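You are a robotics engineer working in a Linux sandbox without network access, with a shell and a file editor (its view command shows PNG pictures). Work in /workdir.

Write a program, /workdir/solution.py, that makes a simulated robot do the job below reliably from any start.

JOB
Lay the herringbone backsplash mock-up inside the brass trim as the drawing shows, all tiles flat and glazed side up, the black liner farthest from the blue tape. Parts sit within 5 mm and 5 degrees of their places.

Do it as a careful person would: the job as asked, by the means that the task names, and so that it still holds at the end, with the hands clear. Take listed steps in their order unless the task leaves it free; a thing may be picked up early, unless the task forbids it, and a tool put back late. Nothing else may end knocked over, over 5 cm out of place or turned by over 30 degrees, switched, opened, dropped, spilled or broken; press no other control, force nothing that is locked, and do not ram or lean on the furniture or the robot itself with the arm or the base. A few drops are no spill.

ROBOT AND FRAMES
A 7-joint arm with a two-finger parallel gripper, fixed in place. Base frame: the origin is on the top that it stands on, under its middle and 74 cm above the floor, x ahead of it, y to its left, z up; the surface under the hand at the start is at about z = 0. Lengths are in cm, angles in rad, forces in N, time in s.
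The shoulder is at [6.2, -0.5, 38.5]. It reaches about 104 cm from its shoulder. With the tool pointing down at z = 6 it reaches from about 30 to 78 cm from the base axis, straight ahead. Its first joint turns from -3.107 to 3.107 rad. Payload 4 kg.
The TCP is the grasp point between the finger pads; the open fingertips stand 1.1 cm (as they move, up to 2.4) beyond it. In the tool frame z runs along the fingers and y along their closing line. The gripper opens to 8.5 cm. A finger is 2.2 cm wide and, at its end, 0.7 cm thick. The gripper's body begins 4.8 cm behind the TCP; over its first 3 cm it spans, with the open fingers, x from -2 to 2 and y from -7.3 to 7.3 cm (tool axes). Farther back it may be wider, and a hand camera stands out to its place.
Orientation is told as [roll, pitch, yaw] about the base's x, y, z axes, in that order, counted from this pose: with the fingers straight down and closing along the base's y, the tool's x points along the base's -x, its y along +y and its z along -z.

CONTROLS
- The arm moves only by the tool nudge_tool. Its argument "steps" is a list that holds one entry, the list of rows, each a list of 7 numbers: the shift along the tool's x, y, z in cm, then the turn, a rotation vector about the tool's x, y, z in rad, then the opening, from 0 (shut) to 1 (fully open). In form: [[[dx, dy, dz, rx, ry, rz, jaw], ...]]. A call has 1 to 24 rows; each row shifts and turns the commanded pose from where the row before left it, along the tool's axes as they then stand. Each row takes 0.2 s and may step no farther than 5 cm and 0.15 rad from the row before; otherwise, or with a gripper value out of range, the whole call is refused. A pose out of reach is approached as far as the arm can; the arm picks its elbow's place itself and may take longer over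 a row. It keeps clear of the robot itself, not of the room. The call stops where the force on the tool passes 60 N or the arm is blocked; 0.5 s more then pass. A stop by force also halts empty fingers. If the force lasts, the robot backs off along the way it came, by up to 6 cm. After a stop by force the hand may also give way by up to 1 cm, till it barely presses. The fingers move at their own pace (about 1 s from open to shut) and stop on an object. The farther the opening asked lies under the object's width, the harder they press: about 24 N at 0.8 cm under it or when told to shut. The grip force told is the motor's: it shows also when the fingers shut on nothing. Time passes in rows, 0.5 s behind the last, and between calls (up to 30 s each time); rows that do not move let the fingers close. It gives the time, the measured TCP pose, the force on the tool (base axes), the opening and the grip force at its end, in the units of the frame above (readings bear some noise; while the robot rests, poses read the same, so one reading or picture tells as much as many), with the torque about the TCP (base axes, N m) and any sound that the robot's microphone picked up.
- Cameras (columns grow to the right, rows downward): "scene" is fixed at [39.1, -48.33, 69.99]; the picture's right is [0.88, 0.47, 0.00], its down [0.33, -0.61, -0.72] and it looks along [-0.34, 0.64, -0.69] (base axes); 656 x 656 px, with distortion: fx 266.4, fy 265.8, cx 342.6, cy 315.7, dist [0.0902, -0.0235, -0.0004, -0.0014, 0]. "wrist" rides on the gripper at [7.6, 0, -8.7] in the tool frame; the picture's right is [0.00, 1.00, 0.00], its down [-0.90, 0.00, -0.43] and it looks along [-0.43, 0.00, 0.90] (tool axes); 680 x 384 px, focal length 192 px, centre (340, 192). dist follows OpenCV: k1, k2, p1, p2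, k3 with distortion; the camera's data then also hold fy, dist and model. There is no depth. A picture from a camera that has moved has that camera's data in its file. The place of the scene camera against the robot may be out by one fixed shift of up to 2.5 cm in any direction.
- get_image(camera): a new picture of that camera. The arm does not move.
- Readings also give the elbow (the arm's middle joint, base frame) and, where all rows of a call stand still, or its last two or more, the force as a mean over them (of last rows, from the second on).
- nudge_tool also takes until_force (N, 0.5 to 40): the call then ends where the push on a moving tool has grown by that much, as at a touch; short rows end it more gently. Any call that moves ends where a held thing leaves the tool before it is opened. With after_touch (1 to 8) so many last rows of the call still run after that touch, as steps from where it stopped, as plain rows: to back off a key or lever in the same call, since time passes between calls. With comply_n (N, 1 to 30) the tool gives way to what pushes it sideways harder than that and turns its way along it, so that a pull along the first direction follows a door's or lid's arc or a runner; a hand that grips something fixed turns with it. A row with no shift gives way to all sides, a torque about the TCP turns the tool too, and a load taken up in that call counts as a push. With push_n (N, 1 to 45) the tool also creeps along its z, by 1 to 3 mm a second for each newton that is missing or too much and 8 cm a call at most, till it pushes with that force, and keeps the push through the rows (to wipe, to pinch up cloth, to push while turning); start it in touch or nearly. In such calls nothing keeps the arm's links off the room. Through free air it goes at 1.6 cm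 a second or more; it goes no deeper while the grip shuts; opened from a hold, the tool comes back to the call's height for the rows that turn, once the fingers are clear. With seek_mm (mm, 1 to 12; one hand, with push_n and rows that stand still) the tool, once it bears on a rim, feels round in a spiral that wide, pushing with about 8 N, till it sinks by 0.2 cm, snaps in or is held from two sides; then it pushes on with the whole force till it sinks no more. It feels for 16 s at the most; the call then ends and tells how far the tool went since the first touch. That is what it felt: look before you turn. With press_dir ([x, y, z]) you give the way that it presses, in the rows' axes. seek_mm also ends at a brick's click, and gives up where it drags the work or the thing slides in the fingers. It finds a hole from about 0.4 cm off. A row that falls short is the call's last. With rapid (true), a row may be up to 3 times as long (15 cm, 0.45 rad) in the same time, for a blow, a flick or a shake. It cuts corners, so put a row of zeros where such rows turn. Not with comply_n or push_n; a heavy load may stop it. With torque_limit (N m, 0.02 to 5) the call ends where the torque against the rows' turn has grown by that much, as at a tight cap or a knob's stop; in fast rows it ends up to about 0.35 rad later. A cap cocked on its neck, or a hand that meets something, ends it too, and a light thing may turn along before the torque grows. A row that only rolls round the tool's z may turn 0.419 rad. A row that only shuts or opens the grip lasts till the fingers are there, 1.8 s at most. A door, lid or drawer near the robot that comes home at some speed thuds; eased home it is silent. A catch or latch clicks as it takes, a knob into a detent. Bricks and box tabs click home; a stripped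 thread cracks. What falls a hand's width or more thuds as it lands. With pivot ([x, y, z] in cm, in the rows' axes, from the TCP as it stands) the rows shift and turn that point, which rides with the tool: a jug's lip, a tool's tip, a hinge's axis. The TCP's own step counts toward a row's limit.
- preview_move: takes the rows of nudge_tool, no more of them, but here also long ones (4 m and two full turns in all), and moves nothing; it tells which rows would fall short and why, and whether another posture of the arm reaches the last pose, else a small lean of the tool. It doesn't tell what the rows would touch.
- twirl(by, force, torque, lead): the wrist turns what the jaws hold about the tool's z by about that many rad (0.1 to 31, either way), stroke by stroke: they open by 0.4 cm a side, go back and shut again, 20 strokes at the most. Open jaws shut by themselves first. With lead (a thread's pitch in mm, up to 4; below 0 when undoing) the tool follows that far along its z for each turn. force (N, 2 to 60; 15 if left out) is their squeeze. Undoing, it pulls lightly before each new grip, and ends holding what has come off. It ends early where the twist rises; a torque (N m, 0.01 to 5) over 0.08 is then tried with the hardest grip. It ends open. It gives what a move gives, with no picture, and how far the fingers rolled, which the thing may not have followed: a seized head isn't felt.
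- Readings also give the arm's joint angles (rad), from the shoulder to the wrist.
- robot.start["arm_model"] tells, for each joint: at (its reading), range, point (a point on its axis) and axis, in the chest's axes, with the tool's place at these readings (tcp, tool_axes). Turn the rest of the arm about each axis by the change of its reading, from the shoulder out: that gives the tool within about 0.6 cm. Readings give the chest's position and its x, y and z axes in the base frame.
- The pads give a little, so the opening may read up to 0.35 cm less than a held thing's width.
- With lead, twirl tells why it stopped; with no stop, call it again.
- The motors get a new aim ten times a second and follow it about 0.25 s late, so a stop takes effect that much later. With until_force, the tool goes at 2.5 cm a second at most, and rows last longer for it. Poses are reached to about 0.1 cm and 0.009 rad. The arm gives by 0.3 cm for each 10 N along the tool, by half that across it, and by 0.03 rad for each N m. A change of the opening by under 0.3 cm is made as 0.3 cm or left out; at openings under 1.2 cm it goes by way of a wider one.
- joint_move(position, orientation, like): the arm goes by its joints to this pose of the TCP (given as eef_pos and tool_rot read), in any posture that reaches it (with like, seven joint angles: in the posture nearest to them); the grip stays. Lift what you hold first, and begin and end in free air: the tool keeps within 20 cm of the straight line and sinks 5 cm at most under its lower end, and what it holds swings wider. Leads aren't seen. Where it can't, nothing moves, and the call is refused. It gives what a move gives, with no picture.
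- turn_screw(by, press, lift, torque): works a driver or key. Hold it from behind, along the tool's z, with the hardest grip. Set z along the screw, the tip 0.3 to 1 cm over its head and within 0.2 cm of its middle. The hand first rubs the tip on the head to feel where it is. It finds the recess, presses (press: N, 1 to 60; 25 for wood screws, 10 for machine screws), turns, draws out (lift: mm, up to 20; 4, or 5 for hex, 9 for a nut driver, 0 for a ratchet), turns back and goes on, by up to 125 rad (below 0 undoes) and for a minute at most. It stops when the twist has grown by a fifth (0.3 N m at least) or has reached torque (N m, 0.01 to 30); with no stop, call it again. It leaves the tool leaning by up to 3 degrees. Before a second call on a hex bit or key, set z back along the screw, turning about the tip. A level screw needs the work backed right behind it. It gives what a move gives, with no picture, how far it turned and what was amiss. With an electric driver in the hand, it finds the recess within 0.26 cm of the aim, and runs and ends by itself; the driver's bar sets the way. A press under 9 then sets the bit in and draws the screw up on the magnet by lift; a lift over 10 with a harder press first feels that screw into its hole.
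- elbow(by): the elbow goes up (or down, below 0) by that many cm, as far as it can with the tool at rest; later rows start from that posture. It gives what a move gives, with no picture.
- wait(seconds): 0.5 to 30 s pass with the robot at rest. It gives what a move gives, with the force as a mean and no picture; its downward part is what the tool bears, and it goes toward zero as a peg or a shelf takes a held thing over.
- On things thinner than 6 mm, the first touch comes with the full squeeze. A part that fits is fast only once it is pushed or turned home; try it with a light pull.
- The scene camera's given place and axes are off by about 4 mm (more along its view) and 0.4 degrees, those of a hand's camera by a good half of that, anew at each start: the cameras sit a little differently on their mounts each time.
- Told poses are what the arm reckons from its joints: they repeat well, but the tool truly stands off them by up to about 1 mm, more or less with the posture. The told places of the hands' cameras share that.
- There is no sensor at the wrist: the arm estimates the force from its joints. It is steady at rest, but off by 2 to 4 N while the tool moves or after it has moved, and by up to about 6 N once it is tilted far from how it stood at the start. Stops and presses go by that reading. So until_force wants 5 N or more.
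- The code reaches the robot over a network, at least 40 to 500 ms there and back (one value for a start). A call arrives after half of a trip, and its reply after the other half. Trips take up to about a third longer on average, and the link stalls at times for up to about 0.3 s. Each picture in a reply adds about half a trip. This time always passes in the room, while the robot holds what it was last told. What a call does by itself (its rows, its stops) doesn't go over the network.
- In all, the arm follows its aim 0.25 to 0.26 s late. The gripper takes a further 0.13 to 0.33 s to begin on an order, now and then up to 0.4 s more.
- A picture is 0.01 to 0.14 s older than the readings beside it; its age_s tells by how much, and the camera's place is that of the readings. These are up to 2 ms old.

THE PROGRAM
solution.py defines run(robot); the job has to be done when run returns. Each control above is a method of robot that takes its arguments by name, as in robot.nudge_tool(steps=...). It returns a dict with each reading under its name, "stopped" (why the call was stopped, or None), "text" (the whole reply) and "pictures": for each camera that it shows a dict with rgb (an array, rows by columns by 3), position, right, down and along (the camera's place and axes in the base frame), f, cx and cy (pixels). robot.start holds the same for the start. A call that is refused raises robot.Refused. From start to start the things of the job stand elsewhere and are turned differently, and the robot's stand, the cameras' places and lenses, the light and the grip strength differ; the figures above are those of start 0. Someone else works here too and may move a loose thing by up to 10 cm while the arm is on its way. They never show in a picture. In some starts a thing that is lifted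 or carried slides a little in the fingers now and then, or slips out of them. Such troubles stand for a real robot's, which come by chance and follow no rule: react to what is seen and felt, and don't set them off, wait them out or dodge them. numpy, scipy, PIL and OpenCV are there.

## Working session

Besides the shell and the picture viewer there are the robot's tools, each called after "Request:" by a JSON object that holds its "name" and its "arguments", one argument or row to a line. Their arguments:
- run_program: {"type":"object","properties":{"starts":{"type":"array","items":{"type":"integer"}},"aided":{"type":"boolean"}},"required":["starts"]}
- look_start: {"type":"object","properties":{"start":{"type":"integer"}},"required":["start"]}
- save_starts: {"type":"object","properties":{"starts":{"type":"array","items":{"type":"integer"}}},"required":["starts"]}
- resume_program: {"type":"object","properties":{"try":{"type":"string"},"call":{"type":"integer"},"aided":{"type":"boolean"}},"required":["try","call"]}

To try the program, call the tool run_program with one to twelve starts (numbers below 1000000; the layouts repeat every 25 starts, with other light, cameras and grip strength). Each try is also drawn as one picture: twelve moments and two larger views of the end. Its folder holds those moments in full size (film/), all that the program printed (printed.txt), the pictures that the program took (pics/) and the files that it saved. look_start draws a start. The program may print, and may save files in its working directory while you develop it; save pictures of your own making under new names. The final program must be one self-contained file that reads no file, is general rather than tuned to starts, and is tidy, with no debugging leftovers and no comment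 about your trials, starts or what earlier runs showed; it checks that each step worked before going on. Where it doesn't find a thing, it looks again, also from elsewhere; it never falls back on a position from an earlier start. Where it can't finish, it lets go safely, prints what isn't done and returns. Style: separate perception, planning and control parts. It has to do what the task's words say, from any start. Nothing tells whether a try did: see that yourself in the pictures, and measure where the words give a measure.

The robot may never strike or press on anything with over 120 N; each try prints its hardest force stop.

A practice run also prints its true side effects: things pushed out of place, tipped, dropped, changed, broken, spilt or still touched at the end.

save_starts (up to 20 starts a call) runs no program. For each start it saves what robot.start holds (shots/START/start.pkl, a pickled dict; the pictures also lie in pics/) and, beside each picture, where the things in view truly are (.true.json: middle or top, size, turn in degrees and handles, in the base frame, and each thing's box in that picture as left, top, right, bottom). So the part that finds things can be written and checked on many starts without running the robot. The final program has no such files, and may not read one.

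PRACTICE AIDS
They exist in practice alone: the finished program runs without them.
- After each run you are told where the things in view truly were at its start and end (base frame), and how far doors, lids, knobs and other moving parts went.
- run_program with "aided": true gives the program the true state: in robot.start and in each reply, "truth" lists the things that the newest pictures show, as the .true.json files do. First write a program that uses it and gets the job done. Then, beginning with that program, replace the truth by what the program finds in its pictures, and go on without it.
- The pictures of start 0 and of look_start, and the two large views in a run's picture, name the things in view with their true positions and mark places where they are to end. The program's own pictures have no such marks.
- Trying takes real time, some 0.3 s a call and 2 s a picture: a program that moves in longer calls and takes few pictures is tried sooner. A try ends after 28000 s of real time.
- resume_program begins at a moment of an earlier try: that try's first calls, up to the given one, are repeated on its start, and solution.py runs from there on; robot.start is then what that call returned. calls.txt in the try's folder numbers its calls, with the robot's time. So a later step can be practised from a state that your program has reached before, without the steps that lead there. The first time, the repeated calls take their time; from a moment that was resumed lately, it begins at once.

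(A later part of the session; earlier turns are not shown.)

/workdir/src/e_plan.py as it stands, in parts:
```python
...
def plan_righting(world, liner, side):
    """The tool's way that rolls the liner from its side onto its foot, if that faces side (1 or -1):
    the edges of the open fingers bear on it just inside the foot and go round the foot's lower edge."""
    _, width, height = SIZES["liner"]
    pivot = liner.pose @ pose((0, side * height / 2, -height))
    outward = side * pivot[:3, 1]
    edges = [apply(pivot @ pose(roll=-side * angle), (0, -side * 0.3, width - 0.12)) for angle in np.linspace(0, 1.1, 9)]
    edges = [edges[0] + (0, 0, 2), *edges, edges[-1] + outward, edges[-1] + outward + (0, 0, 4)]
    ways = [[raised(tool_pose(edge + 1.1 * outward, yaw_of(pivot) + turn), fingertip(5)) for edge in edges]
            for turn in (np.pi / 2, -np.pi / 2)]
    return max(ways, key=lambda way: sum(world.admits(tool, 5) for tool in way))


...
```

```bash
cd /workdir && sed -n 205,255p src/f_ctrl.py; cat src/z_exp.py src/z_fault.py; cat dev/mk.py; tail -n 60 runs/027_start304/log.txt | cut -c1-220
```

```text
                         if part.kind == new.kind and part not in seen and (reach < 5 or part.colour == new.colour)]
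                distance, part = min(known, key=lambda option: option[0], default=(np.inf, None))
                if distance < reach:
                    part.pose = new.pose
                    seen.append(part)
                    found.remove(new)
        return seen

    def on_board(self, view):
        """The view with its camera moved so that the trim appears where the world has it."""
        board = self.world.board
        view.camera = board @ between(register(view, board, self.world.parts), view.camera)
        return view

    def fit(self, views, part):
        """Corrects the pose of a part that may lie askew; returns whether the pictures show it."""
        others = self.world.without(part)
        part.pose, support = fit_anyhow(views, part, others.parts)
        floor = others.floor(part.points(1), -0.4)
        if np.ptp(floor) < 0.2 and self.world.riding_side(part) is None:
            flat, flat_support = fit_part(views, part.flat_on(floor.max()), (0.3, 0.3, 0, 0, 0, 0.03), (4, 2), others.parts)
            if flat_support > 0.7 * support:
                part.pose, support = flat, max(support, flat_support)
        return is_seen(views, part, self.grey, support, 0.35)

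    def measure(self, part):
        """Looks at a part on the board from two sides."""
        views = [self.on_board(self.look_from(tool)) for tool in plan_views(self.world, part, self.arm.aim)]
        if not (views and self.fit(views, part)):
            part.lost = True
            raise Setback("a part is not where it was put")

    def inspect(self):
        """Looks at everything that has been laid; slots whose parts do not lie right count as not settled."""
        views = [self.on_board(view) for view in self.look_at_board((2.2, 0.75, -0.75, -2.2))]
        for slot in self.world.slots:
            if slot.part:
                known = slot.part.pose
                if not self.fit(views, slot.part):
                    slot.part.pose, slot.settled = known, False
                else:
                    slot.settled = self.world.lies_right(slot)

    def locate(self, part):
        """Finds a lost part: near where it was, then on the board, and at last anywhere on the table.
        Places that earlier searches came up with in vain count for less."""
        world, others = self.world, self.world.without(part)
        for centre, height in ((part.pose, 5), (part.pose, 15), (world.board, 12)):
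            guess = part.at(centre).flat_on(0)
            views = [self.look_from(raised(tool, height)) for tool in plan_views(world, guess, self.arm.aim)]
            strays = find_strays(views, guess, others.parts, world.board, self.grey) if views else []


def _exp(self):
    self.world = world = self.scout.survey()
    self.feel_board()
    arm, scout = self.arm, self.scout
    liner = next(p for p in world.parts if p.kind == 'liner')
    for trial in range(3):
        self.pick(liner); print('opening', arm.opening); self.set_aside()
        tool = min((raised(tool_pose(liner.pose[:3, 3], yaw_of(liner.pose) + q), fingertip(0)) for q in (1.57, -1.57)), key=lambda t: abs(twist_of(t)))
        arm.travel(world, raised(tool, 1), 0)
        arm.follow([raised(tool, -0.1)], step=0.3)
        sg = (1, -1, 1)[trial]
        arm.follow([pose(liner.pose[:3, 1] * 1.0 * sg) @ raised(tool, -0.15), pose(liner.pose[:3, 1] * 2.2 * sg) @ raised(tool, -0.5)], step=0.3)
        arm.follow([raised(arm.aim, 5)])
        liner.pose = pose(liner.pose[:3, 1] * 1.8 * sg) @ liner.pose
        for k in range(7):
            scout.locate(liner)
            try: self.pick(liner)
            except Setback as e: print(e); continue
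            print(trial, k, 'opening', arm.opening)
            if not arm.load_is_tipped: self.set_aside(); break
            self.set_aside()
    world.slots = []
Tiler.run = _exp


# ---- development fault injection (not part of the final build)
_lay = Tiler.lay
_RNG = []
def _faulty_lay(self, slot):
    arm, world, part = self.arm, self.world, self.arm.load
    if not _RNG: _RNG.append(np.random.default_rng(int(abs(arm.robot.start['pictures']['wrist']['rgb'].astype(int).sum()))))
    rng = _RNG[0]
    u = rng.random()
    first = not hasattr(slot, 'hit')
    if first and u < (0.8 if part.kind == 'liner' else 0.17):
        slot.hit = 1
        place = plan_put_down(world, slot, part, arm.held)
        goal = stance(arm.holding_at(world.board @ place)); here = stance(arm.aim)
        t = rng.uniform(0.35, 0.95)
        mid = here + (goal - here) * t; mid[2] = 7.1 + 0.6 * (part.kind == 'liner')
        arm.travel(world, tool_at(mid))
        note('FAULT drop', between(world.board, part.pose))
        keep = arm.jaw
        arm.reading = arm.robot.nudge_tool(steps=[[[0, 0, 0, 0, 0, 0, min(1, (arm.opening + 0.7) / 8.5)]] * 3])
        arm.follow([arm.aim]); arm.follow([arm.aim])
    elif first and u > (0.8 if part.kind == 'liner' else 0.8):
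        slot.hit = 1
        shift = np.array([(-0.55 * world.side, 0, 0), (0, -0.5, 0), (-0.4 * world.side, -0.4, 0)])[rng.integers(3)] if part.kind != 'liner' else np.array([0, rng.choice([-.5, .45]), 0])
        place = plan_put_down(world, slot, part, arm.held)
        note('FAULT ride', shift)
        target = world.board @ pose(shift) @ place @ pose(yaw=rng.normal() * 0.01)
        arm.travel(world, arm.holding_at(raised(target, 2.2)))
        arm.follow([arm.holding_at(raised(target, 1.0))], step=0.3, until_force=8)
        self.let_go()
        slot.part, part.pose, self.touched = part, world.board @ place, True
        return
    return _lay(self, slot)
Tiler.lay = _faulty_lay
import glob,sys
F=sorted(glob.glob('/workdir/src/[a-y]_*.py'))+([] if 'final' in sys.argv else ['/workdir/src/z_%s.py'%a for a in sys.argv[1:]]+['/workdir/src/z_debug.py'])
s=''.join(open(f).read() for f in F);compile(s,'solution.py','exec');open('/workdir/solution.py','w').write(s);print(len(s.splitlines()),'lines')
  #641 pic 170
  #642 nudge t1337 2 [51.31, 15.99, 16.53] F [1.0, 2.0, -0.0] o 8.52 j 0.0 -0.0 0.7 1.6  
  #643 joint t1347  [50.64, 17.85, 16.49] F [-1.0, 2.0, 1.0] o 8.52 j 0.0 -0.0 0.7 -1.6  
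  #644 pic 171
   fit <-0.29 -0.35 0.03|-0.0 -1.4 0.1> 0.19
   fit <0.10 -0.28 -0.27|0.0 0.4 0.7> 0.20
   fit <-0.55 -0.20 0.41|-0.1 -4.0 2.4> 0.18
   fit <-0.04 -0.40 -0.02|-0.0 0.0 -0.2> 0.15
   fit <0.11 -0.34 0.14|-0.0 -0.2 0.1> 0.20
   fit <0.21 -0.24 0.34|-0.0 -1.0 0.6> 0.43
   fit <0.24 -0.36 0.03|-0.0 0.9 -0.6> 0.52
   fit <0.81 -0.31 -0.45|0.0 2.1 0.1> 0.17
   fit <-0.77 -0.21 0.45|0.0 -4.5 -0.1> 0.32
   fit <0.56 -0.06 0.88|-0.0 -1.2 0.2> 0.14
   fit <-0.03 -0.09 -0.30|-0.0 -1.9 0.6> 0.72
   fit <0.20 0.09 0.00|0.0 0.0 -0.3> 0.17
=located True black-liner<50.79 16.53 1.73|-0.0 -3.3 21.7>
>pick black-liner<50.79 16.53 1.73|-0.0 -3.3 21.7>
>approach black-liner<50.79 16.53 1.73|-0.0 -3.3 21.7>
  #645 nudge t1358 2 [50.63, 17.85, 16.48] F [-1.0, 2.0, 1.0] o 2.96 j 0.0 -0.0 0.7 -1.6  
  #646 joint t1363  [52.68, 17.25, 10.03] F [-0.0, 0.0, 1.0] o 2.96 j -0.0 0.0 0.5 0.0  
  #647 pic 172
>refresh
=seen 3
=approach black-liner<51.02 16.77 2.00|0.0 0.0 20.9> grip<53.36 17.67 3.20|0.0 0.0 20.9> o3.0 True
  #648 nudge t1365 2 [53.41, 17.68, 5.31] F [-1.0, 2.0, 1.0] o 2.96 j -0.0 0.0 0.6 -0.0  
  #649 pic 173
>confirm black-liner<51.02 16.77 2.00|0.0 0.0 20.9> 
   fit <-0.02 -0.03 0.00|0.0 0.0 0.1> 0.66
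>reach_down black-liner<51.02 16.74 2.00|0.0 0.0 21.1> <53.35 17.64 3.20|0.0 0.0 21.1>
  #650 nudge t1366 1 [53.33, 17.7, 3.24] F [0.0, 2.0, 1.0] o 2.96 j -0.0 0.0 0.5 -0.0  
  #651 pic 174
>confirm black-liner<51.02 16.74 2.00|0.0 0.0 21.1> 
   fit <-0.02 0.05 0.00|0.0 0.0 0.0> 0.66
  #652 nudge t1368 1 [53.33, 17.7, 3.26] F [0.0, 2.0, 1.0] o 1.96 j -0.0 0.0 0.5 -0.0  
  #653 pic 175
   fit <-0.02 -0.15 0.00|0.0 0.0 -0.5> 0.76
=held <-2.54 0.15 1.26|-0.0 -0.1 0.5>
>set_aside
  #654 nudge t1369 2 [53.35, 17.66, 7.39] F [-0.0, 1.0, -2.0] o 1.96 j -0.0 0.0 0.6 -0.0  
  #655 joint t1370  [60.33, 15.8, 7.31] F [-0.0, 2.0, -2.0] o 1.96 j -0.0 0.0 0.7 0.0  
  #656 nudge t1372 2 [60.35, 15.79, 5.33] F [-1.0, 2.0, -0.0] o 1.96 j -0.0 0.0 0.7 0.0  
>check_load
  #657 pic 176
   fit <0.00 0.00 -0.00|0.0 0.0 0.2> 0.67
=register <-0.00 0.00 0.00|0.0 0.0 0.0>
=held <-2.54 0.15 1.26|-0.0 -0.1 0.5> on board <-51.51 -1.63 2.76|-0.1 -0.0 151.3>
  #658 nudge t1373 1 [60.31, 15.76, 3.29] F [-1.0, 1.0, -1.0] o 1.96 j -0.0 0.0 0.7 0.0  
>let_go
  #659 nudge t1374 1 [60.32, 15.77, 3.32] F [-1.0, 1.0, 0.0] o 2.80 j 0.0 0.0 0.7 0.0  
  #660 nudge t1375 2 [60.31, 15.81, 9.32] F [-1.0, 2.0, -1.0] o 2.80 j -0.0 0.0 0.8 0.0  
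>stand_up black-liner<57.90 14.92 2.00|0.0 0.0 16.0>
  #661 nudge t1376 2 [60.3, 15.81, 9.52] F [-1.0, 2.0, -2.0] o 5.00 j -0.0 0.0 0.8 0.0  
  #662 joint t1381  [58.4, 13.21, 9.46] F [0.0, 1.0, 1.0] o 5.00 j -0.0 0.0 0.7 1.6  
  #663 nudge t1382 2 [58.42, 13.2, 5.59] F [-2.0, 1.0, -1.0] o 5.00 j -0.0 0.0 0.6 1.6  
  #664 nudge t1388 24 [59.09, 10.81, 6.59] F [1.0, 2.0, 0.0] o 5.00 j -0.1 0.1 0.7 1.6  
  #665 nudge t1389 1 [59.1, 10.82, 7.01] F [0.0, 1.0, 0.0] o 5.00 j -0.0 0.0 0.7 1.6  
>leave
  #666 nudge t1390 5 [59.09, 10.81, 24.99] F [-1.0, 3.0, 0.0] o 5.00 j -0.0 0.0 1.1 1.6  
cpu 240.91
```

```bash
cd /workdir && cat src/b_view.py src/c_fit.py src/d_things.py
```

```text
# ----------------------------------------------------------------------------- perception

class View:
    """A wrist picture with its camera's pose and a mask of what is not hidden."""

    def __init__(self, picture, opening, mount=np.eye(4), screens=()):
        self.rgb = picture["rgb"].astype(np.float32)
        self.focal = picture["f"]
        self.centre = np.array([picture["cx"], picture["cy"]]) - 0.5
        self.told = pose(picture["position"])
        axes = np.array([picture["right"], picture["down"], picture["along"]]).T
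        self.told[:3, :3] = Rotation.from_matrix(axes).as_matrix()
        self.tool = self.told @ np.linalg.inv(CAMERA)
        self.opening = opening
        self.calibrate(mount, screens)

    def calibrate(self, mount, screens=()):
        """Applies the camera's mounting error and masks the gripper, the stand and the screens."""
        self.camera = self.told @ mount
        self.hidden = np.zeros(self.rgb.shape[:2], np.uint8)
        for piece in gripper_pieces(self.opening):
            self.hide(apply(self.tool, piece), 5)
        for points in [box_points(low, high, 4) for low, high in STAND] + list(screens):
            self.hide(points, 2)

    def hide(self, points, margin):
        points = points[local(self.camera, points)[:, 2] > 1]
        if len(points):
            hull = cv2.convexHull(self.project(points).round().astype(np.int32))
            cv2.fillConvexPoly(self.hidden, hull, 1)
            cv2.polylines(self.hidden, [hull], True, 1, 2 * margin)

    def without(self, parts):
        """The same view with these parts masked."""
        other = copy.copy(self)
        other.hidden = self.hidden.copy()
        for part in parts:
            other.hide(part.points(3), 1)
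        return other

    def blind_to(self, outlines):
        """The same view with these outlines masked."""
        other = copy.copy(self)
        other.hidden = self.hidden.copy()
        for outline in outlines:
            if local(self.camera, outline)[:, 2].min() > 1:
                cv2.polylines(other.hidden, [self.project(outline).round().astype(np.int32)], True, 1, 2)
        return other

    def project(self, points, camera=None):
        seen = local(self.camera if camera is None else camera, points)
        return seen[..., :2] / np.maximum(seen[..., 2:], 0.01) * self.focal + self.centre

    def sees(self, pixels):
        height, width = self.hidden.shape
        column = np.clip(pixels[..., 0], 0, width - 1).round().astype(int)
        row = np.clip(pixels[..., 1], 0, height - 1).round().astype(int)
        inside = (column > 2) & (column < width - 3) & (row > 2) & (row < height - 3)
        return inside & (self.hidden[row, column] == 0)

    def sample(self, pixels):
        maps = np.clip(pixels, -9, 9999).astype(np.float32).reshape(-1, pixels.shape[-2], 2)
        colours = cv2.remap(self.rgb, maps, None, cv2.INTER_CUBIC, borderMode=cv2.BORDER_REPLICATE)
        return np.maximum(colours, 0).reshape(*pixels.shape[:-1], 3)

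    def colours(self, points):
        """Colours at these points, NaN where hidden or seen at a grazing angle."""
        pixels = self.project(points)
        rays = self.camera[:3, 3] - points
        steep = rays[..., 2] > 0.5 * np.linalg.norm(rays, axis=-1)
        return np.where((steep & self.sees(pixels))[..., None], self.sample(pixels), np.nan)


def tones(rgb):
    """Warmth, greenness and lightness, on a logarithmic scale so that exposure drops out."""
    red, green, blue = np.moveaxis(np.log(rgb + 20), -1, 0)
    return np.stack([red - blue, green - red, (red + green + blue) / 3], -1)


def median_colours(views, points):
    """The median colour of points over all views that see them, NaN where none does."""
    stack = np.sort([view.colours(points) for view in views], axis=0)
    count = np.isfinite(stack).sum(0, keepdims=True)
    middle = [np.take_along_axis(stack, np.maximum(index, 0), 0)[0] for index in ((count - 1) // 2, count // 2)]
    return (middle[0] + middle[1]) / 2


def against_wood(across, along):
    """Contrast of a thing on the table, from the steps in tone across and along its edge."""
    colour = across[..., 0] - across[..., 1] - along[..., 0] - along[..., 1]
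    return np.maximum(colour, 0) + 0.3 * np.maximum(np.abs(across[..., 2]) - along[..., 2], 0)


def against_anything(across, along):
    return np.maximum(np.abs(across) - along, 0).sum(-1)


def find_rectangles(views, centre, half, z, shapes, cell=0.3, contrast=against_wood):
    """Searches a top view for rectangles of the given sizes that stand out on all sides.

    Returns (score, name, pose), best first. A score of 1 is a clear outline all round.
    """
    count = 2 * int(half / cell) + 1
    offsets = (np.arange(count) - count // 2) * cell
    x, y = np.meshgrid(centre[0] + offsets, centre[1] + offsets)
    top = tones(median_colours(views, np.stack([x, y, np.full_like(x, z)], -1))).astype(np.float32)
    middle, size = (count // 2, count // 2), (count, count)
    best = {name: (np.zeros(size, np.float32), np.zeros(size)) for name in shapes}
    for degrees in range(0, 180, 3):
        turn = cv2.getRotationMatrix2D(middle, degrees, 1)
        turned = cv2.warpAffine(top, turn, size, borderValue=(np.nan,) * 3)
        edges = edge_maps(turned, contrast)
        for name, shape in shapes.items():
            score = cv2.warpAffine(outline_score(edges, np.array(shape) / 2, cell), turn, size,
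                                   flags=cv2.INTER_LINEAR | cv2.WARP_INVERSE_MAP)
            scores, angles = best[name]
            angles[score > scores] = np.radians(degrees)
            np.maximum(scores, score, out=scores)
    found = []
    for name, (scores, angles) in best.items():
        peaks = (scores > 0.42) & (scores == cv2.dilate(scores, np.ones((9, 9), np.uint8)))
        found += [(float(scores[i, j]), name, pose((x[i, j], y[i, j], z), angles[i, j])) for i, j in np.argwhere(peaks)]
    return sorted(found, key=lambda item: -item[0])


def edge_maps(top, contrast):
    """For each outward direction, how much each pixel looks like the edge of a thing."""
    steps = [np.roll(top, -2, 1 - axis) - np.roll(top, 2, 1 - axis) for axis in (0, 1)]
    return {(axis, sign): np.nan_to_num(np.tanh(contrast(sign * steps[axis], np.abs(steps[1 - axis])) / 0.2), nan=0.4)
            for axis, sign in itertools.product((0, 1), (1, -1))}


def outline_score(edges, half, cell):
    """Halfway between the mean and the weakest of the 5 cm stretches of a rectangle's outline."""
    stretches = []
    for (axis, sign), strength in edges.items():
        count = max(1, round(half[1 - axis] / 2.5))
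        length = 2 * half[1 - axis] / count
        strength = cv2.blur(strength, (1, 2 * int(0.4 * length / cell) + 1)[::1 - 2 * axis])
        for along in (np.arange(count) + 0.5) * length - half[1 - axis]:
            shift = np.round(np.array([sign * half[axis], along])[::1 - 2 * axis] / cell).astype(int)
            stretches.append(np.roll(strength, -shift, (1, 0)))
    return (sum(stretches) / len(stretches) + np.minimum.reduce(stretches)) / 2


@dataclass
class Edge:
    """Sample points on a straight edge of a body, in the body's frame. response(inside, outside)
    tells how much a pair of colours looks like this edge."""
    points: np.ndarray
    along: np.ndarray
    outward: np.ndarray
    response: object


def brass_edge(inside, outside):
    return (inside - outside) @ (0.5, 0.5, -1.0)


def any_edge(inside, outside):
    return np.linalg.norm((inside - outside) @ np.array([[0.2, 0.2, 0.2], [1.0, -1.0, 0], [0.7, 0, -0.7]]).T, axis=-1)


def face_edge(inside, outside):
    """Any edge that has neither brass nor wood on its inner side."""
    return any_edge(inside, outside) * np.clip((0.6 - tones(inside)[..., 0]) / 0.2, 0, 1)


def white_edge(inside, outside):
    return 60 * (tones(inside) - tones(outside)) @ (-0.7, 0, 0.7)


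def green_edge(inside, outside):
    return (inside - outside) @ (-1.5, 1.5, 0)


def joint_edge(inside, outside):
    return (inside - outside) @ (0.2, 0.2, 0.2)


def box_edges(half, eye, top, bottom, response, spacing=0.5):
    """The four sides of a box as seen from eye: the top edge of each side that faces away,
    and the edge at the height bottom of each that faces the eye (left out if bottom is None)."""
    edges = []
    for axis, sign in itertools.product((0, 1), (1, -1)):
        outward, along = sign * np.eye(3)[axis], np.eye(3)[1 - axis]
        z = top if eye @ outward < half[axis] else bottom
        if z is not None:
            length = half[1 - axis] - 0.35
            steps = np.linspace(-length, length, max(4, int(2 * length / spacing)))
            edges.append(Edge(outward * half[axis] + steps[:, None] * along + (0, 0, z), along, outward, response))
    return edges


def trace_edge(view, camera, body, edge, reach):
    """Finds the edge in the picture within reach pixels of where the pose body puts it.

    Returns the model points found, their pixels, the normals there, and how many were in view.
    """
    pixels = view.project(apply(body, edge.points), camera)
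    tangent = view.project(apply(body, edge.points + 0.05 * edge.along), camera) - pixels
    tangent /= np.linalg.norm(tangent, axis=1, keepdims=True) + 1e-9
    normal = tangent[:, ::-1] * (1, -1)
    outward = view.project(apply(body, edge.points + 0.05 * edge.outward), camera) - pixels
    normal *= np.sign(np.sum(normal * outward, 1, keepdims=True))
    offsets = np.arange(-reach - 1, reach + 1.01, 0.25)
    lines = pixels[:, None, None] + np.arange(-1.5, 2)[:, None, None] * tangent[:, None, None]
    profile = view.sample(lines + offsets[:, None] * normal[:, None, None]).mean(1)
    strength, offsets = edge.response(profile[:, :-6], profile[:, 6:]), offsets[4:-4]
    before, peak, after = strength[:, :-2], strength[:, 1:-1], strength[:, 2:]
    merit = peak * (peak >= before) * (peak > after) * np.exp(-0.5 * (offsets / reach) ** 2)
    pick = np.arange(len(pixels)), merit.argmax(1)
    bend = np.minimum(before[pick] - 2 * peak[pick] + after[pick], -1e-6)
    shift = offsets[pick[1]] + 0.25 * np.clip(0.5 * (before[pick] - after[pick]) / bend, -1, 1)
    found = pixels + shift[:, None] * normal
    visible = view.sees(pixels)
    good = visible & view.sees(found) & (merit[pick] > 5)
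    return edge.points[good], found[good], normal[good], visible.sum()


def fit_edges(views, model, edges_of, spread, reaches):
    """Fits parameters to edges. model(parameters) gives the body's pose and the cameras' poses,
    spread how far each parameter is expected to stray from zero.

    Returns the parameters and, for each edge, how many of its points agree and how many are in view.
    """
    spread = np.asarray(spread, float)
    state, unit = np.zeros(len(spread)), np.eye(len(spread))

    def misses(trial):
        body, cameras = model(trial * spread)
        return [np.sum(normal * (found - views[index].project(apply(body, points), cameras[index])), 1)
                for index, points, found, normal, _ in traces]

    for reach in reaches:
        body, cameras = model(state * spread)
        traces = [(index, *trace_edge(view, camera, body, edge, reach))
                  for index, (view, camera) in enumerate(zip(views, cameras))
                  for edge in edges_of(local(body, camera[:3, 3]))]
        miss = np.concatenate(misses(state))
        slope = np.array([(np.concatenate(misses(state + 1e-3 * step)) - miss) / 1e-3 for step in unit]).T
        change = np.zeros(len(spread))
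        for scale in np.geomspace(reach, 0.4, 6):
            weighted = slope.T / (1 + ((miss + slope @ change) / scale) ** 2)
            change = -np.linalg.solve(weighted @ slope + unit, weighted @ miss + state)
        state += change
    support = [((np.abs(miss) < 1.4).sum(), trace[-1]) for miss, trace in zip(misses(state), traces)]
    return state * spread, np.array(support)


def fit_body(views, body, edges_of, spread, reaches):
    """The pose near body that fits the edges best, and the edges' support."""
    cameras = [view.camera for view in views]
    values, support = fit_edges(views, lambda values: (body @ motion(values), cameras), edges_of, spread, reaches)
    return body @ motion(values), support


def share(support):
    return support[:, 0].sum() / max(support[:, 1].sum(), 10)


def trim_edges(eye):
    return box_edges(FIELD_HALF + TRIM_WIDTH, eye, TRIM_HEIGHT, 0.0, brass_edge, 0.8)


def trim_outline(board, out, height):
    return apply(board, rectangle(FIELD_HALF + out, height))


def board_likeness(views, board):
    """How much the spot looks like an empty brass frame with blue tape on its near side."""
    def warmth(points):
        return tones(median_colours(views, apply(board, points)[None]))[0, :, 0]

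    ridge = []
    for edge in box_edges(FIELD_HALF + TRIM_WIDTH / 2, np.zeros(3), 0.4, None, brass_edge):
        across = np.array([warmth(edge.points + shift * edge.outward) for shift in np.arange(-1.5, 1.6, 0.3)])
        profile = np.nan_to_num(across).mean(1)
        ridge.append(profile[3:-3].max() - max(profile[:3].min(), profile[-3:].min()))
    strip = box_points((-5, -BOARD_HALF[1] + 0.3, 0), (5, -BOARD_HALF[1] + 1.3, 0), 0.4)
    bluest = [np.sort(np.nan_to_num(-warmth(strip * (1, side, 1)), nan=-1))[-20:].mean() for side in (1, -1)]
    return np.clip(np.array(ridge) / 0.25, 0, 1).mean() * np.clip((bluest[0] - bluest[1]) / 0.3, 0, 1)


def find_board(views):
    """The rough pose of the board, or None."""
    spots = find_rectangles(views, (20, 0), 65, BOARD_TOP, {"board": 2 * BOARD_HALF}, 0.4)[:8]
    options = [(score * board_likeness(views, T @ pose(yaw=turn)), T @ pose(yaw=turn))
               for score, _, T in spots for turn in (0, np.pi)]
    likeness, board = max(options, key=lambda option: option[0], default=(0, None))
    return board if likeness > 0.2 else None


def calibrate(views, board):
    """Fits the board's place and the camera's mounting error together to the trim in all views."""
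    def model(values):
        mount = motion(values[3:9])
        cameras = [pose(shift) @ view.told @ mount for view, shift in zip(views, values[9:].reshape(-1, 3))]
        return board @ pose((*values[:2], 0), values[2]), cameras

    spread = np.r_[3, 3, 0.2, [0.8] * 3, [0.015] * 3, [0.03] * 3 * len(views)]
    values, support = fit_edges(views, model, trim_edges, spread, (6, 3, 2))
    return model(values)[0], motion(values[3:9]), share(support)


def register(view, board, parts):
    """The board's pose as this view has it, which takes up the arm's own error at this posture."""
    seen, support = fit_body([view.without(parts)], board, trim_edges, (0.2, 0.2, 0, 0, 0, 0.003), (3, 2))
    return seen if share(support) > 0.5 else board


def frame_outlines(view):
    """Corner pixels of the four-sided patches of ochre and green in a view, clockwise."""
    warmth, greenness, _ = np.moveaxis(tones(cv2.GaussianBlur(view.rgb, (0, 0), 0.6)), -1, 0)
    for level in (0.35, 0.25, 0.45, 0.15, 0.55):
        mask = ((warmth > level) | (greenness > 0.25)).astype(np.uint8)
        for contour in cv2.findContours(mask, cv2.RETR_LIST, cv2.CHAIN_APPROX_SIMPLE)[0]:
            hull = cv2.convexHull(contour)
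            if cv2.contourArea(hull) > 4000:
                corners = cv2.approxPolyDP(hull, 0.02 * cv2.arcLength(hull, True), True)[:, 0]
                if len(corners) == 4:
                    yield corners


def find_drawing(view):
    """The pose of the drawing and the tiles that it shows, or None."""
    corners = rectangle(FRAME_HALF)
    heights = FRAME_HEIGHT + corners[:, 1] * np.sin(SHEET_TILT)
    eye = view.camera[:3, 3]
    for outline, first in itertools.product(list(frame_outlines(view)), range(4)):
        rays = np.c_[(np.roll(outline, first, 0) - view.centre) / view.focal, np.ones(4)] @ view.camera[:3, :3].T
        points = eye + rays * ((heights - eye[2]) / np.minimum(rays[:, 2], -0.01))[:, None]
        right = points[1] + points[2] - points[0] - points[3]
        sheet = pose(points.mean(0), np.arctan2(right[1], right[0]), 0, SHEET_TILT)
        if np.abs(apply(sheet, corners) - points).max() < 2.5:
            sheet, support = fit_body([view], sheet, lambda _: box_edges(FRAME_HALF, np.zeros(3), 0, None, brass_edge, 1),
                                      (2, 2, 2, 0.05, 0.02, 0.05), (6, 3, 2))
            pattern = read_pattern(view, sheet) if share(support) > 0.6 else None
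            if pattern:
                return sheet, pattern
    return None


def read_pattern(view, sheet):
    """The drawing's tiles as (colour, cells), or None if they do not add up to the stock."""
    def look(cell, x, y):
        x, y = np.meshgrid((cell[0] - COLUMNS // 2) * DRAWN_CELL + x, DRAWN_BOTTOM + (cell[1] + 0.5) * DRAWN_CELL + y)
        return tones(view.sample(view.project(apply(sheet, np.stack([x, y, 0 * x], -1)))))

    patch, crossing = np.linspace(-1.5, 1.5, 7), np.linspace(-1.4, 1.4, 29) + DRAWN_CELL / 2
    cells = list(itertools.product(range(COLUMNS), range(ROWS)))
    colour = {cell: "green" if np.median(look(cell, patch, patch)[..., 1]) > 0.2 else "white" for cell in cells}
    joints = []
    for cell, axis in itertools.product(cells, (0, 1)):
        other = (cell[0] + 1 - axis, cell[1] + axis)
        if colour.get(other) == colour[cell]:
            lightness = look(cell, *(crossing, patch)[::1 - 2 * axis])[..., 2].mean(axis)
            joints.append((np.median(lightness) - lightness.min(), cell, other))
    pairs = [joint[1:] for joint in sorted(joints)[:sum(n for (kind, _), n in STOCK.items() if kind == "long")]]
    paired = [cell for pair in pairs for cell in pair]
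    pattern = [(colour[tile[0]], tile) for tile in pairs + [(cell,) for cell in cells if cell not in paired]]
    kinds = [("long" if len(tile) == 2 else "square", name) for name, tile in pattern] + [("liner", "black")]
    complete = len(set(paired)) == len(paired) and all(kinds.count(key) == count for key, count in STOCK.items())
    return pattern if complete else None


def easel_frame(sheet):
    return pose((*sheet[:2, 3], 0), yaw_of(sheet))


def easel_points(sheet):
    points = box_points(*EASEL, 5)
    points[:, 1] = np.maximum(points[:, 1], EASEL[0][1] + points[:, 2] / np.tan(SHEET_TILT))
    return apply(easel_frame(sheet), points)


def adjoining(part, edge, depth, neighbours):
    """Which of an edge's points have a neighbour beside them at this depth under the part's top."""
    beside = apply(part.pose, edge.points * (1, 1, 0) + 0.4 * edge.outward - (0, 0, depth))
    return np.any([box_distance(local(other.pose, beside), *other.box) < 0 for other in neighbours], axis=0)


def tile_edges(tile, eye, neighbours):
    """A tile's outline: its top edges, but on the sides that face the eye the lower border of the glaze,
    unless a neighbour hides it."""
    edges = box_edges(np.array(tile.box[1][:2]) - BEVEL, eye, 0.0, -GLAZE[tile.colour], face_edge)
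    for edge in edges:
        jointed = adjoining(tile, edge, 0.4, neighbours)
        if np.sum(jointed) > 3:
            edge.points, edge.response = edge.points[jointed] * (1, 1, 0), joint_edge
        elif tile.colour == "white":
            edge.response = white_edge
        elif edge.points[0, 2] < 0:
            edge.response = green_edge
    return edges


def liner_edges(liner, eye, neighbours):
    """The liner's outline: the crest of its round top, but on the sides that face the eye its foot,
    or the top of the tiles that hide the foot."""
    length, width, height = SIZES["liner"]
    radius = width / 2
    edges = box_edges((length / 2, radius), eye, -BEVEL, -height, any_edge)
    for edge in edges:
        side = edge.outward[1]
        if side and side * eye[1] < radius:
            rise = np.arctan2(radius - side * eye[1], eye[2] + radius)
            edge.points[:, 1:] = side * radius * np.cos(rise), radius * (np.sin(rise) - 1)
        elif side and np.mean(adjoining(liner, edge, height - 0.6, neighbours)) > 0.5:
            edge.points[:, 1:] = side * (radius + 0.1), SIZES["long"][2] - height
    return edges


def fit_part(views, part, spread=(0.6, 0.6, 0, 0, 0, 0.08), reaches=(5, 3, 2), neighbours=()):
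    """The part's pose fitted to its edges, and how well its worst side in view is borne out."""
    def edges_of(eye):
        return (liner_edges if part.kind == "liner" else tile_edges)(part, eye, neighbours)

    fitted, support = fit_body(views, part.pose, edges_of, spread, reaches)
    agreeing, in_view = support.reshape(-1, 4, 2).sum(0).T
    shares = agreeing[in_view > 3] / in_view[in_view > 3]
    return fitted, float(0.7 * shares.min() + 0.3 * shares.mean()) if len(shares) > 1 else 0.0


def board_grey(views, board):
    """The tones of the bare board, which serve as the neutral reference."""
    points = apply(board, box_points((-10, -8, 0), (10, 8, 0), 1))[None]
    return np.nanmedian(tones(median_colours(views, points))[0], 0)


def colour_of(views, part, grey):
    """The colour of a part's face or None. A tile goes by its greenest spots, since glare spoils the rest;
    the liner has to be darker and colder than shadows are."""
    points = apply(part.pose, box_points(*np.array(part.box) * (0.85, 0.7, 0), 0.5) - (0, 0, 0.3 * (part.kind == "liner")))[None]
    faces = [tones(view.colours(points))[0] - grey for view in views]
    faces = [face[np.isfinite(face[:, 0])] for face in faces]
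    faces = [face for face in faces if len(face) > 12]
    if not faces:
        return None
    if part.kind == "liner":
        return "black" if np.median([np.median(face @ (2, 0, 1)) for face in faces]) < -0.35 else None
    return "green" if max(np.percentile(face[:, 1], 85) for face in faces) > 0.1 else "white"


def is_seen(views, part, grey, support, needed):
    """Whether a part is really there. The liner's edges change as it rolls, but its black gives it away."""
    return colour_of(views, part, grey) == "black" if part.kind == "liner" else support > needed


def find_parts(views, centre, half, grey, is_free):
    """The parts that lie on the table round centre, the clearest first. is_free(part) tells
    whether a part could lie there at all."""
    shapes = {"long": SIZES["long"][:2], "square": SIZES["square"][:2], "liner": (26.2, 2.0)}
    parts = []
    for score, kind, T in find_rectangles(views, centre, half, SIZES["long"][2], shapes):
        part = Part(kind, None, raised(T, SIZES[kind][2] - T[2, 3]))
        if score < 0.55 or not is_free(part) or any(other.distance(part.points(1)).min() < -0.6 for other in parts):
            continue
        part.colour = colour_of(views, part, grey)
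        if part.colour:
            part.pose, support = fit_part(views, part)
            if is_seen(views, part, grey, support, 0.2):
                parts.append(part)
    return parts


def fit_anyhow(views, part, others):
    """The pose of a part that may lie askew on other things, and how well it is borne out.
    The liner's round top does not show how far it is rolled."""
    roll = 0 if part.kind == "liner" else 0.08
    return fit_part(views, part, (0.4, 0.4, 0.3, roll, 0.06, 0.04), (6, 3, 2), others)


def find_strays(views, part, others, board, grey):
    """Where a part may have fallen near where it was, perhaps onto the board or onto other parts.
    Yields poses, each with a score."""
    known = [apply(other.pose, rectangle(other.box[1])) for other in others]
    known += [apply(board, rectangle(BOARD_HALF))] + [trim_outline(board, out, TRIM_HEIGHT) for out in (0, TRIM_WIDTH)]
    blind, (length, width, height) = views[0].blind_to(known), SIZES[part.kind]
    spots = [spot for level in np.arange(5) * 0.62 for spot in find_rectangles(
        [blind], part.pose[:2, 3], 12 + length / 2, level + height, {part.kind: (length, width)}, 0.15, against_anything)[:4]]
    for score, _, T in sorted(spots, key=lambda spot: -spot[0])[:10]:
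        T, support = fit_anyhow(views, part.at(T), others)
        if is_seen(views, part.at(T), grey, support, 0.4) and colour_of(views, part.at(T), grey) == part.colour:
            yield T, score + support
```

```bash
cd /workdir && grep -n -A6 'stand_up' runs/027_start304/log.txt | cut -c1-160 | head -60; grep -E '^=located|^>stand_up' runs/027_start304/log.txt | head -40; cat dev/pv.py; ls runs/027_start304 runs/027_start304/film
```

```text
147:>stand_up black-liner<50.92 16.91 2.00|0.0 0.0 20.6>
148-  #75 nudge t141 2 [53.29, 17.96, 9.48] F [-0.0, 1.0, -1.0] o 5.04 j -0.0 0.0 0.6 -0.0  
149-  #76 joint t146  [50.34, 18.6, 9.49] F [0.0, 1.0, -0.0] o 5.04 j 0.0 -0.0 0.6 1.5  
150-  #77 nudge t147 2 [50.26, 18.57, 5.51] F [0.0, 1.0, 1.0] o 5.04 j 0.0 0.0 0.5 1.5  
151-  #78 nudge t153 24 [49.43, 20.93, 6.98] F [0.0, 0.0, 0.0] o 5.04 j 0.0 -0.0 0.5 1.5  
152->locate black-liner<50.92 16.91 2.00|0.0 0.0 20.6>
153-  #79 nudge t154 2 [49.37, 20.9, 9.47] F [-1.0, 1.0, -0.0] o 8.52 j 0.0 -0.0 0.6 1.5  
--
206:>stand_up black-liner<58.92 10.73 2.00|0.0 0.0 -34.4>
207-  #101 nudge t196 2 [61.08, 9.47, 9.49] F [-0.0, 0.0, 0.0] o 5.00 j 0.0 -0.0 0.8 -0.7  
208-  #102 joint t201  [57.91, 9.27, 9.48] F [0.0, 0.0, 1.0] o 5.00 j -0.0 0.0 0.7 0.8  
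209-  #103 nudge t202 2 [57.87, 9.26, 5.52] F [-1.0, 2.0, -0.0] o 5.00 j -0.0 0.0 0.6 0.8  
210-  #104 nudge t207 24 [56.54, 7.19, 6.61] F [0.0, 2.0, -0.0] o 5.00 j 0.0 0.0 0.6 0.8  
211-  #105 nudge t208 1 [56.51, 7.19, 6.94] F [-0.0, 2.0, -1.0] o 5.00 j 0.0 0.0 0.6 0.8  
212->locate black-liner<58.92 10.73 2.00|0.0 0.0 -34.4>
--
327:>stand_up black-liner<50.92 16.91 2.00|0.0 0.0 20.6>
328-  #150 nudge t312 2 [53.29, 17.93, 9.46] F [-1.0, 2.0, -0.0] o 5.04 j -0.0 0.0 0.6 0.0  
329-  #151 joint t318  [51.58, 15.2, 9.49] F [0.0, 2.0, -1.0] o 5.04 j 0.0 -0.0 0.6 1.6  
330-  #152 nudge t319 2 [51.56, 15.23, 5.54] F [-1.0, 0.0, 1.0] o 5.04 j 0.0 -0.0 0.5 1.6  
331-  #153 nudge t324 24 [52.46, 12.84, 6.96] F [-1.0, 2.0, 1.0] o 5.04 j -0.0 0.0 0.5 1.7  
332->locate black-liner<50.92 16.91 2.00|0.0 0.0 20.6>
333-  #154 nudge t325 2 [52.4, 12.92, 9.53] F [-1.0, 0.0, 0.0] o 8.52 j -0.0 0.0 0.6 1.7  
--
386:>stand_up black-liner<57.90 14.92 2.00|0.0 0.0 16.0>
387-  #176 nudge t367 2 [60.28, 15.81, 9.46] F [0.0, 0.0, 0.0] o 5.00 j -0.0 0.0 0.8 -0.0  
388-  #177 joint t372  [57.37, 16.64, 9.54] F [-0.0, 0.0, -0.0] o 5.00 j -0.0 0.0 0.7 1.5  
389-  #178 nudge t373 2 [57.49, 16.69, 5.66] F [-1.0, -0.0, 1.0] o 5.00 j -0.0 0.0 0.7 1.5  
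390-  #179 nudge t379 24 [56.65, 19.04, 7.04] F [-1.0, 1.0, 0.0] o 5.00 j -0.0 0.0 0.7 1.5  
391->locate black-liner<57.90 14.92 2.00|0.0 0.0 16.0>
392-  #180 nudge t380 2 [56.69, 19.09, 9.47] F [1.0, 2.0, -0.0] o 8.52 j -0.0 0.0 0.7 1.5  
--
445:>stand_up black-liner<50.92 16.91 2.00|0.0 0.0 20.6>
446-  #202 nudge t420 2 [53.25, 17.98, 9.46] F [-0.0, 1.0, -0.0] o 5.04 j -0.0 0.0 0.6 0.0  
447-  #203 joint t426  [50.28, 18.56, 9.49] F [-0.0, 1.0, 0.0] o 5.00 j 0.0 -0.0 0.6 1.5  
448-  #204 nudge t426 2 [50.32, 18.63, 5.53] F [-0.0, 1.0, 1.0] o 5.00 j 0.0 -0.0 0.5 1.5  
449-  #205 nudge t432 24 [49.35, 20.95, 6.93] F [1.0, 1.0, 1.0] o 5.04 j 0.0 -0.0 0.5 1.5  
450->locate black-liner<50.92 16.91 2.00|0.0 0.0 20.6>
451-  #206 nudge t433 2 [49.46, 20.94, 9.49] F [-0.0, 1.0, 0.0] o 8.52 j 0.0 -0.0 0.6 1.5  
--
504:>stand_up black-liner<57.90 14.92 2.00|0.0 0.0 16.0>
505-  #228 nudge t472 2 [60.39, 15.49, 9.53] F [0.0, 1.0, -1.0] o 5.04 j -0.0 0.0 0.8 -0.0  
506-  #229 joint t477  [57.42, 16.64, 9.49] F [0.0, 1.0, -1.0] o 5.04 j -0.0 0.1 0.7 1.5  
507-  #230 nudge t478 2 [57.37, 16.67, 5.55] F [-0.0, 0.0, 0.0] o 5.04 j -0.0 0.1 0.6 1.5  
508-  #231 nudge t484 24 [56.65, 19.04, 7.0] F [-0.0, 0.0, -1.0] o 5.04 j -0.0 0.0 0.7 1.5  
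509->pick black-liner<57.90 14.92 2.00|0.0 0.0 16.0>
510->approach black-liner<57.90 14.92 2.00|0.0 0.0 16.0>
--
543:>stand_up black-liner<50.92 16.91 2.00|0.0 0.0 20.6>
544-  #248 nudge t504 2 [53.19, 17.92, 9.55] F [-0.0, 2.0, 1.0] o 5.04 j -0.0 0.0 0.6 -0.0  
545-  #249 joint t509  [51.57, 15.2, 9.48] F [-0.0, 2.0, 1.0] o 5.04 j 0.0 -0.0 0.6 1.6  
546-  #250 nudge t510 2 [51.53, 15.21, 5.49] F [0.0, 1.0, 3.0] o 5.04 j 0.0 -0.0 0.5 1.6  
547-  #251 nudge t516 24 [52.42, 12.86, 7.04] F [0.0, 0.0, -1.0] o 5.04 j 0.0 -0.0 0.5 1.7  
548-  #252 nudge t517 2 [52.49, 12.86, 9.42] F [-1.0, 1.0, 1.0] o 0.00 j 0.0 -0.0 0.6 1.7  
549-  #253 joint t527  [50.89, 16.95, 9.48] F [0.0, 1.0, 1.0] o 0.00 j 0.0 -0.0 0.6 -1.5  
--
608:>stand_up black-liner<57.90 14.92 2.00|0.0 0.0 16.0>
609-  #280 nudge t572 2 [60.3, 15.5, 9.51] F [0.0, 1.0, -1.0] o 5.00 j 0.0 -0.0 0.8 0.0  
610-  #281 joint t578  [58.41, 13.17, 9.5] F [-0.0, 1.0, 1.0] o 5.00 j -0.0 0.0 0.7 1.6  
611-  #282 nudge t579 2 [58.44, 13.17, 5.58] F [-1.0, 1.0, 1.0] o 5.00 j -0.0 0.1 0.6 1.6  
=located True black-liner<54.80 15.22 1.67|0.0 0.6 15.6>
>stand_up black-liner<50.92 16.91 2.00|0.0 0.0 20.6>
=located True black-liner<50.96 16.72 2.00|0.0 0.0 20.7>
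>stand_up black-liner<58.92 10.73 2.00|0.0 0.0 -34.4>
=located True black-liner<58.98 10.81 2.53|0.0 -1.9 146.6>
=located True black-liner<59.10 10.66 2.00|0.0 0.0 145.6>
>stand_up black-liner<50.92 16.91 2.00|0.0 0.0 20.6>
=located True black-liner<51.15 16.78 2.00|0.0 0.0 21.0>
>stand_up black-liner<57.90 14.92 2.00|0.0 0.0 16.0>
=located True black-liner<58.23 14.93 2.44|-0.0 -1.9 16.8>
>stand_up black-liner<50.92 16.91 2.00|0.0 0.0 20.6>
=located True black-liner<50.94 16.75 2.00|0.0 0.0 21.4>
>stand_up black-liner<57.90 14.92 2.00|0.0 0.0 16.0>
>stand_up black-liner<50.92 16.91 2.00|0.0 0.0 20.6>
=located True black-liner<51.06 16.44 2.00|0.0 0.0 22.6>
>stand_up black-liner<57.90 14.92 2.00|0.0 0.0 16.0>
=located True black-liner<59.20 14.42 2.00|0.0 0.0 17.8>
>stand_up black-liner<50.92 16.91 2.00|0.0 0.0 20.6>
=located True black-liner<51.30 16.66 2.00|0.0 0.0 22.1>
>stand_up black-liner<57.90 14.92 2.00|0.0 0.0 16.0>
=located True black-liner<58.57 14.91 2.43|0.0 0.5 16.9>
>stand_up black-liner<50.92 16.91 2.00|0.0 0.0 20.6>
=located True black-liner<51.33 16.87 2.00|0.0 0.0 21.3>
>stand_up black-liner<57.90 14.92 2.00|0.0 0.0 16.0>
=located True black-liner<59.19 14.94 2.62|-0.1 1.9 15.4>
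>stand_up black-liner<50.92 16.91 2.00|0.0 0.0 20.6>
=located True black-liner<51.30 16.89 2.00|0.0 0.0 21.2>
>stand_up black-liner<57.90 14.92 2.00|0.0 0.0 16.0>
>stand_up black-liner<50.92 16.91 2.00|0.0 0.0 20.6>
=located True black-liner<51.54 16.55 2.00|-0.0 2.3 18.6>
>stand_up black-liner<57.90 14.92 2.00|0.0 0.0 16.0>
=located True black-liner<59.27 15.18 2.00|0.0 0.0 15.3>
>stand_up black-liner<50.92 16.91 2.00|0.0 0.0 20.6>
=located True black-liner<51.03 16.79 2.00|0.0 0.0 20.7>
>stand_up black-liner<57.90 14.92 2.00|0.0 0.0 16.0>
=located True black-liner<59.37 14.97 2.00|0.0 0.0 17.9>
>stand_up black-liner<50.92 16.91 2.00|0.0 0.0 20.6>
=located True black-liner<51.06 16.61 1.64|-0.0 -1.3 21.1>
>stand_up black-liner<57.90 14.92 2.00|0.0 0.0 16.0>
=located True black-liner<58.95 14.94 2.68|-0.0 2.5 17.7>
# pv.py run:pic ... : show pictures (cropped to the upper part, 2 per row)
from lib import *
ims=[]
for a in sys.argv[1:]:
    r,n=a.split(':');f=wfiles(r)[int(n)]
    im=load(f)['rgb'];cv2.putText(im,a[-8:],(5,15),0,.5,(255,255,0),1);ims.append(im[:300])
save('a',grid(ims,2))
runs/027_start304:
calls.txt
film
film.png
log.txt
pics
printed.txt
solution.py
views.pkl
world.pkl

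runs/027_start304/film:
00_0s.png
01_47s.png
02_84s.png
03_154s.png
04_222s.png
05_324s.png
06_459s.png
07_633s.png
08_839s.png
09_1050s.png
10_1238s.png
11_1390s.png
```

```bash
cd /workdir && sed -i 's/(0, -side \* 0.3, width - 0.12)) for angle in np.linspace(0, 1.1, 9)/(0, -side * 0.7, width - 0.22)) for angle in np.linspace(0, 1.15, 9)/' src/e_plan.py && sed -i 's/for k in range(7)/for k in range(4)/' src/z_exp.py && python3 dev/mk.py exp && grep -n 'side \* 0.7' solution.py
```

```text
1779 lines
1047:    edges = [apply(pivot @ pose(roll=-side * angle), (0, -side * 0.7, width - 0.22)) for angle in np.linspace(0, 1.15, 9)]
```

Request:
{"name": "run_program", "arguments": {
  "starts": [304]
}}

```text
start 304: the program ran to its end; ended at 74 s after 35 calls; force stops 0; side effects: none; picture: runs/028_start304/film.png
truly, at the start (base frame, cm): long tile middle [37.4, 4.1, 0.6], turned -46.0 degrees; long tile middle [28.5, 18.7, 0.6], turned -167.0 degrees; long tile middle [46.5, -5.1, 0.6], turned -51.0 degrees; long tile middle [61.6, -12.1, 0.6], turned -22.0 degrees; long tile middle [-23.3, -41.8, 0.6], turned 24.0 degrees; long tile middle [-2.7, -34.0, 0.6], turned -63.0 degrees; long tile middle [13.3, -47.2, 0.6], turned 100.0 degrees; long tile middle [2.0, -50.2, 0.6], turned 132.0 degrees; square tile middle [53.0, 5.4, 0.6], turned 40.0 degrees; square tile middle [46.4, 24.4, 0.6], turned 155.0 degrees; square tile middle [-10.1, -45.2, 0.6], turned 165.0 degrees; square tile middle [4.8, -65.3, 0.6], turned -176.0 degrees; pencil liner middle [36.4, -10.6, 1.0], turned -42.0 degrees; tile drawing middle [47.4, -38.4, 13.3], turned -139.0 degrees; filler spreader middle [80.3, -14.1, 0.8], turned -115.0 degrees
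truly, at the end (base frame, cm): long tile middle [37.4, 4.1, 0.6], turned -46.0 degrees; long tile middle [28.5, 18.7, 0.6], turned -167.0 degrees; long tile middle [46.5, -5.1, 0.6], turned -51.0 degrees; long tile middle [61.6, -12.1, 0.6], turned -22.0 degrees; long tile middle [-23.3, -41.8, 0.6], turned 24.0 degrees; long tile middle [-2.7, -34.0, 0.6], turned -63.0 degrees; long tile middle [13.3, -47.2, 0.6], turned 100.0 degrees; long tile middle [2.0, -50.2, 0.6], turned 132.0 degrees; square tile middle [53.0, 5.4, 0.6], turned 40.0 degrees; square tile middle [46.4, 24.4, 0.6], turned 155.0 degrees; square tile middle [-10.1, -45.2, 0.6], turned 165.0 degrees; square tile middle [4.8, -65.3, 0.6], turned -176.0 degrees; pencil liner middle [36.4, -10.6, 1.0], turned -42.0 degrees; tile drawing middle [47.4, -38.4, 13.3], turned -139.0 degrees
Not finished: a part has been moved.
Not in place: the green long part at -8, -9 cm from the board's middle.
Not in place: the white square part at +0, -9 cm from the board's middle.
Not in place: the white long part at -10, -1 cm from the board's middle.
Not in place: the green long part at -3, -3 cm from the board's middle.
Not in place: the white long part at +5, -6 cm from the board's middle.
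Not in place: the green square part at +10, -9 cm from the board's middle.
Not in place: the green square part at -10, +7 cm from the board's middle.
Not in place: the white long part at -5, +4 cm from the board's middle.
Not in place: the green long part at +3, +2 cm from the board's middle.
Not in place: the white long part at +10, -1 cm from the board's middle.
Not in place: the white square part at +0, +7 cm from the board's middle.
Not in place: the green long part at +8, +7 cm from the board's middle.
Not in place: the black liner part at +0, +10 cm from the board's middle.
```

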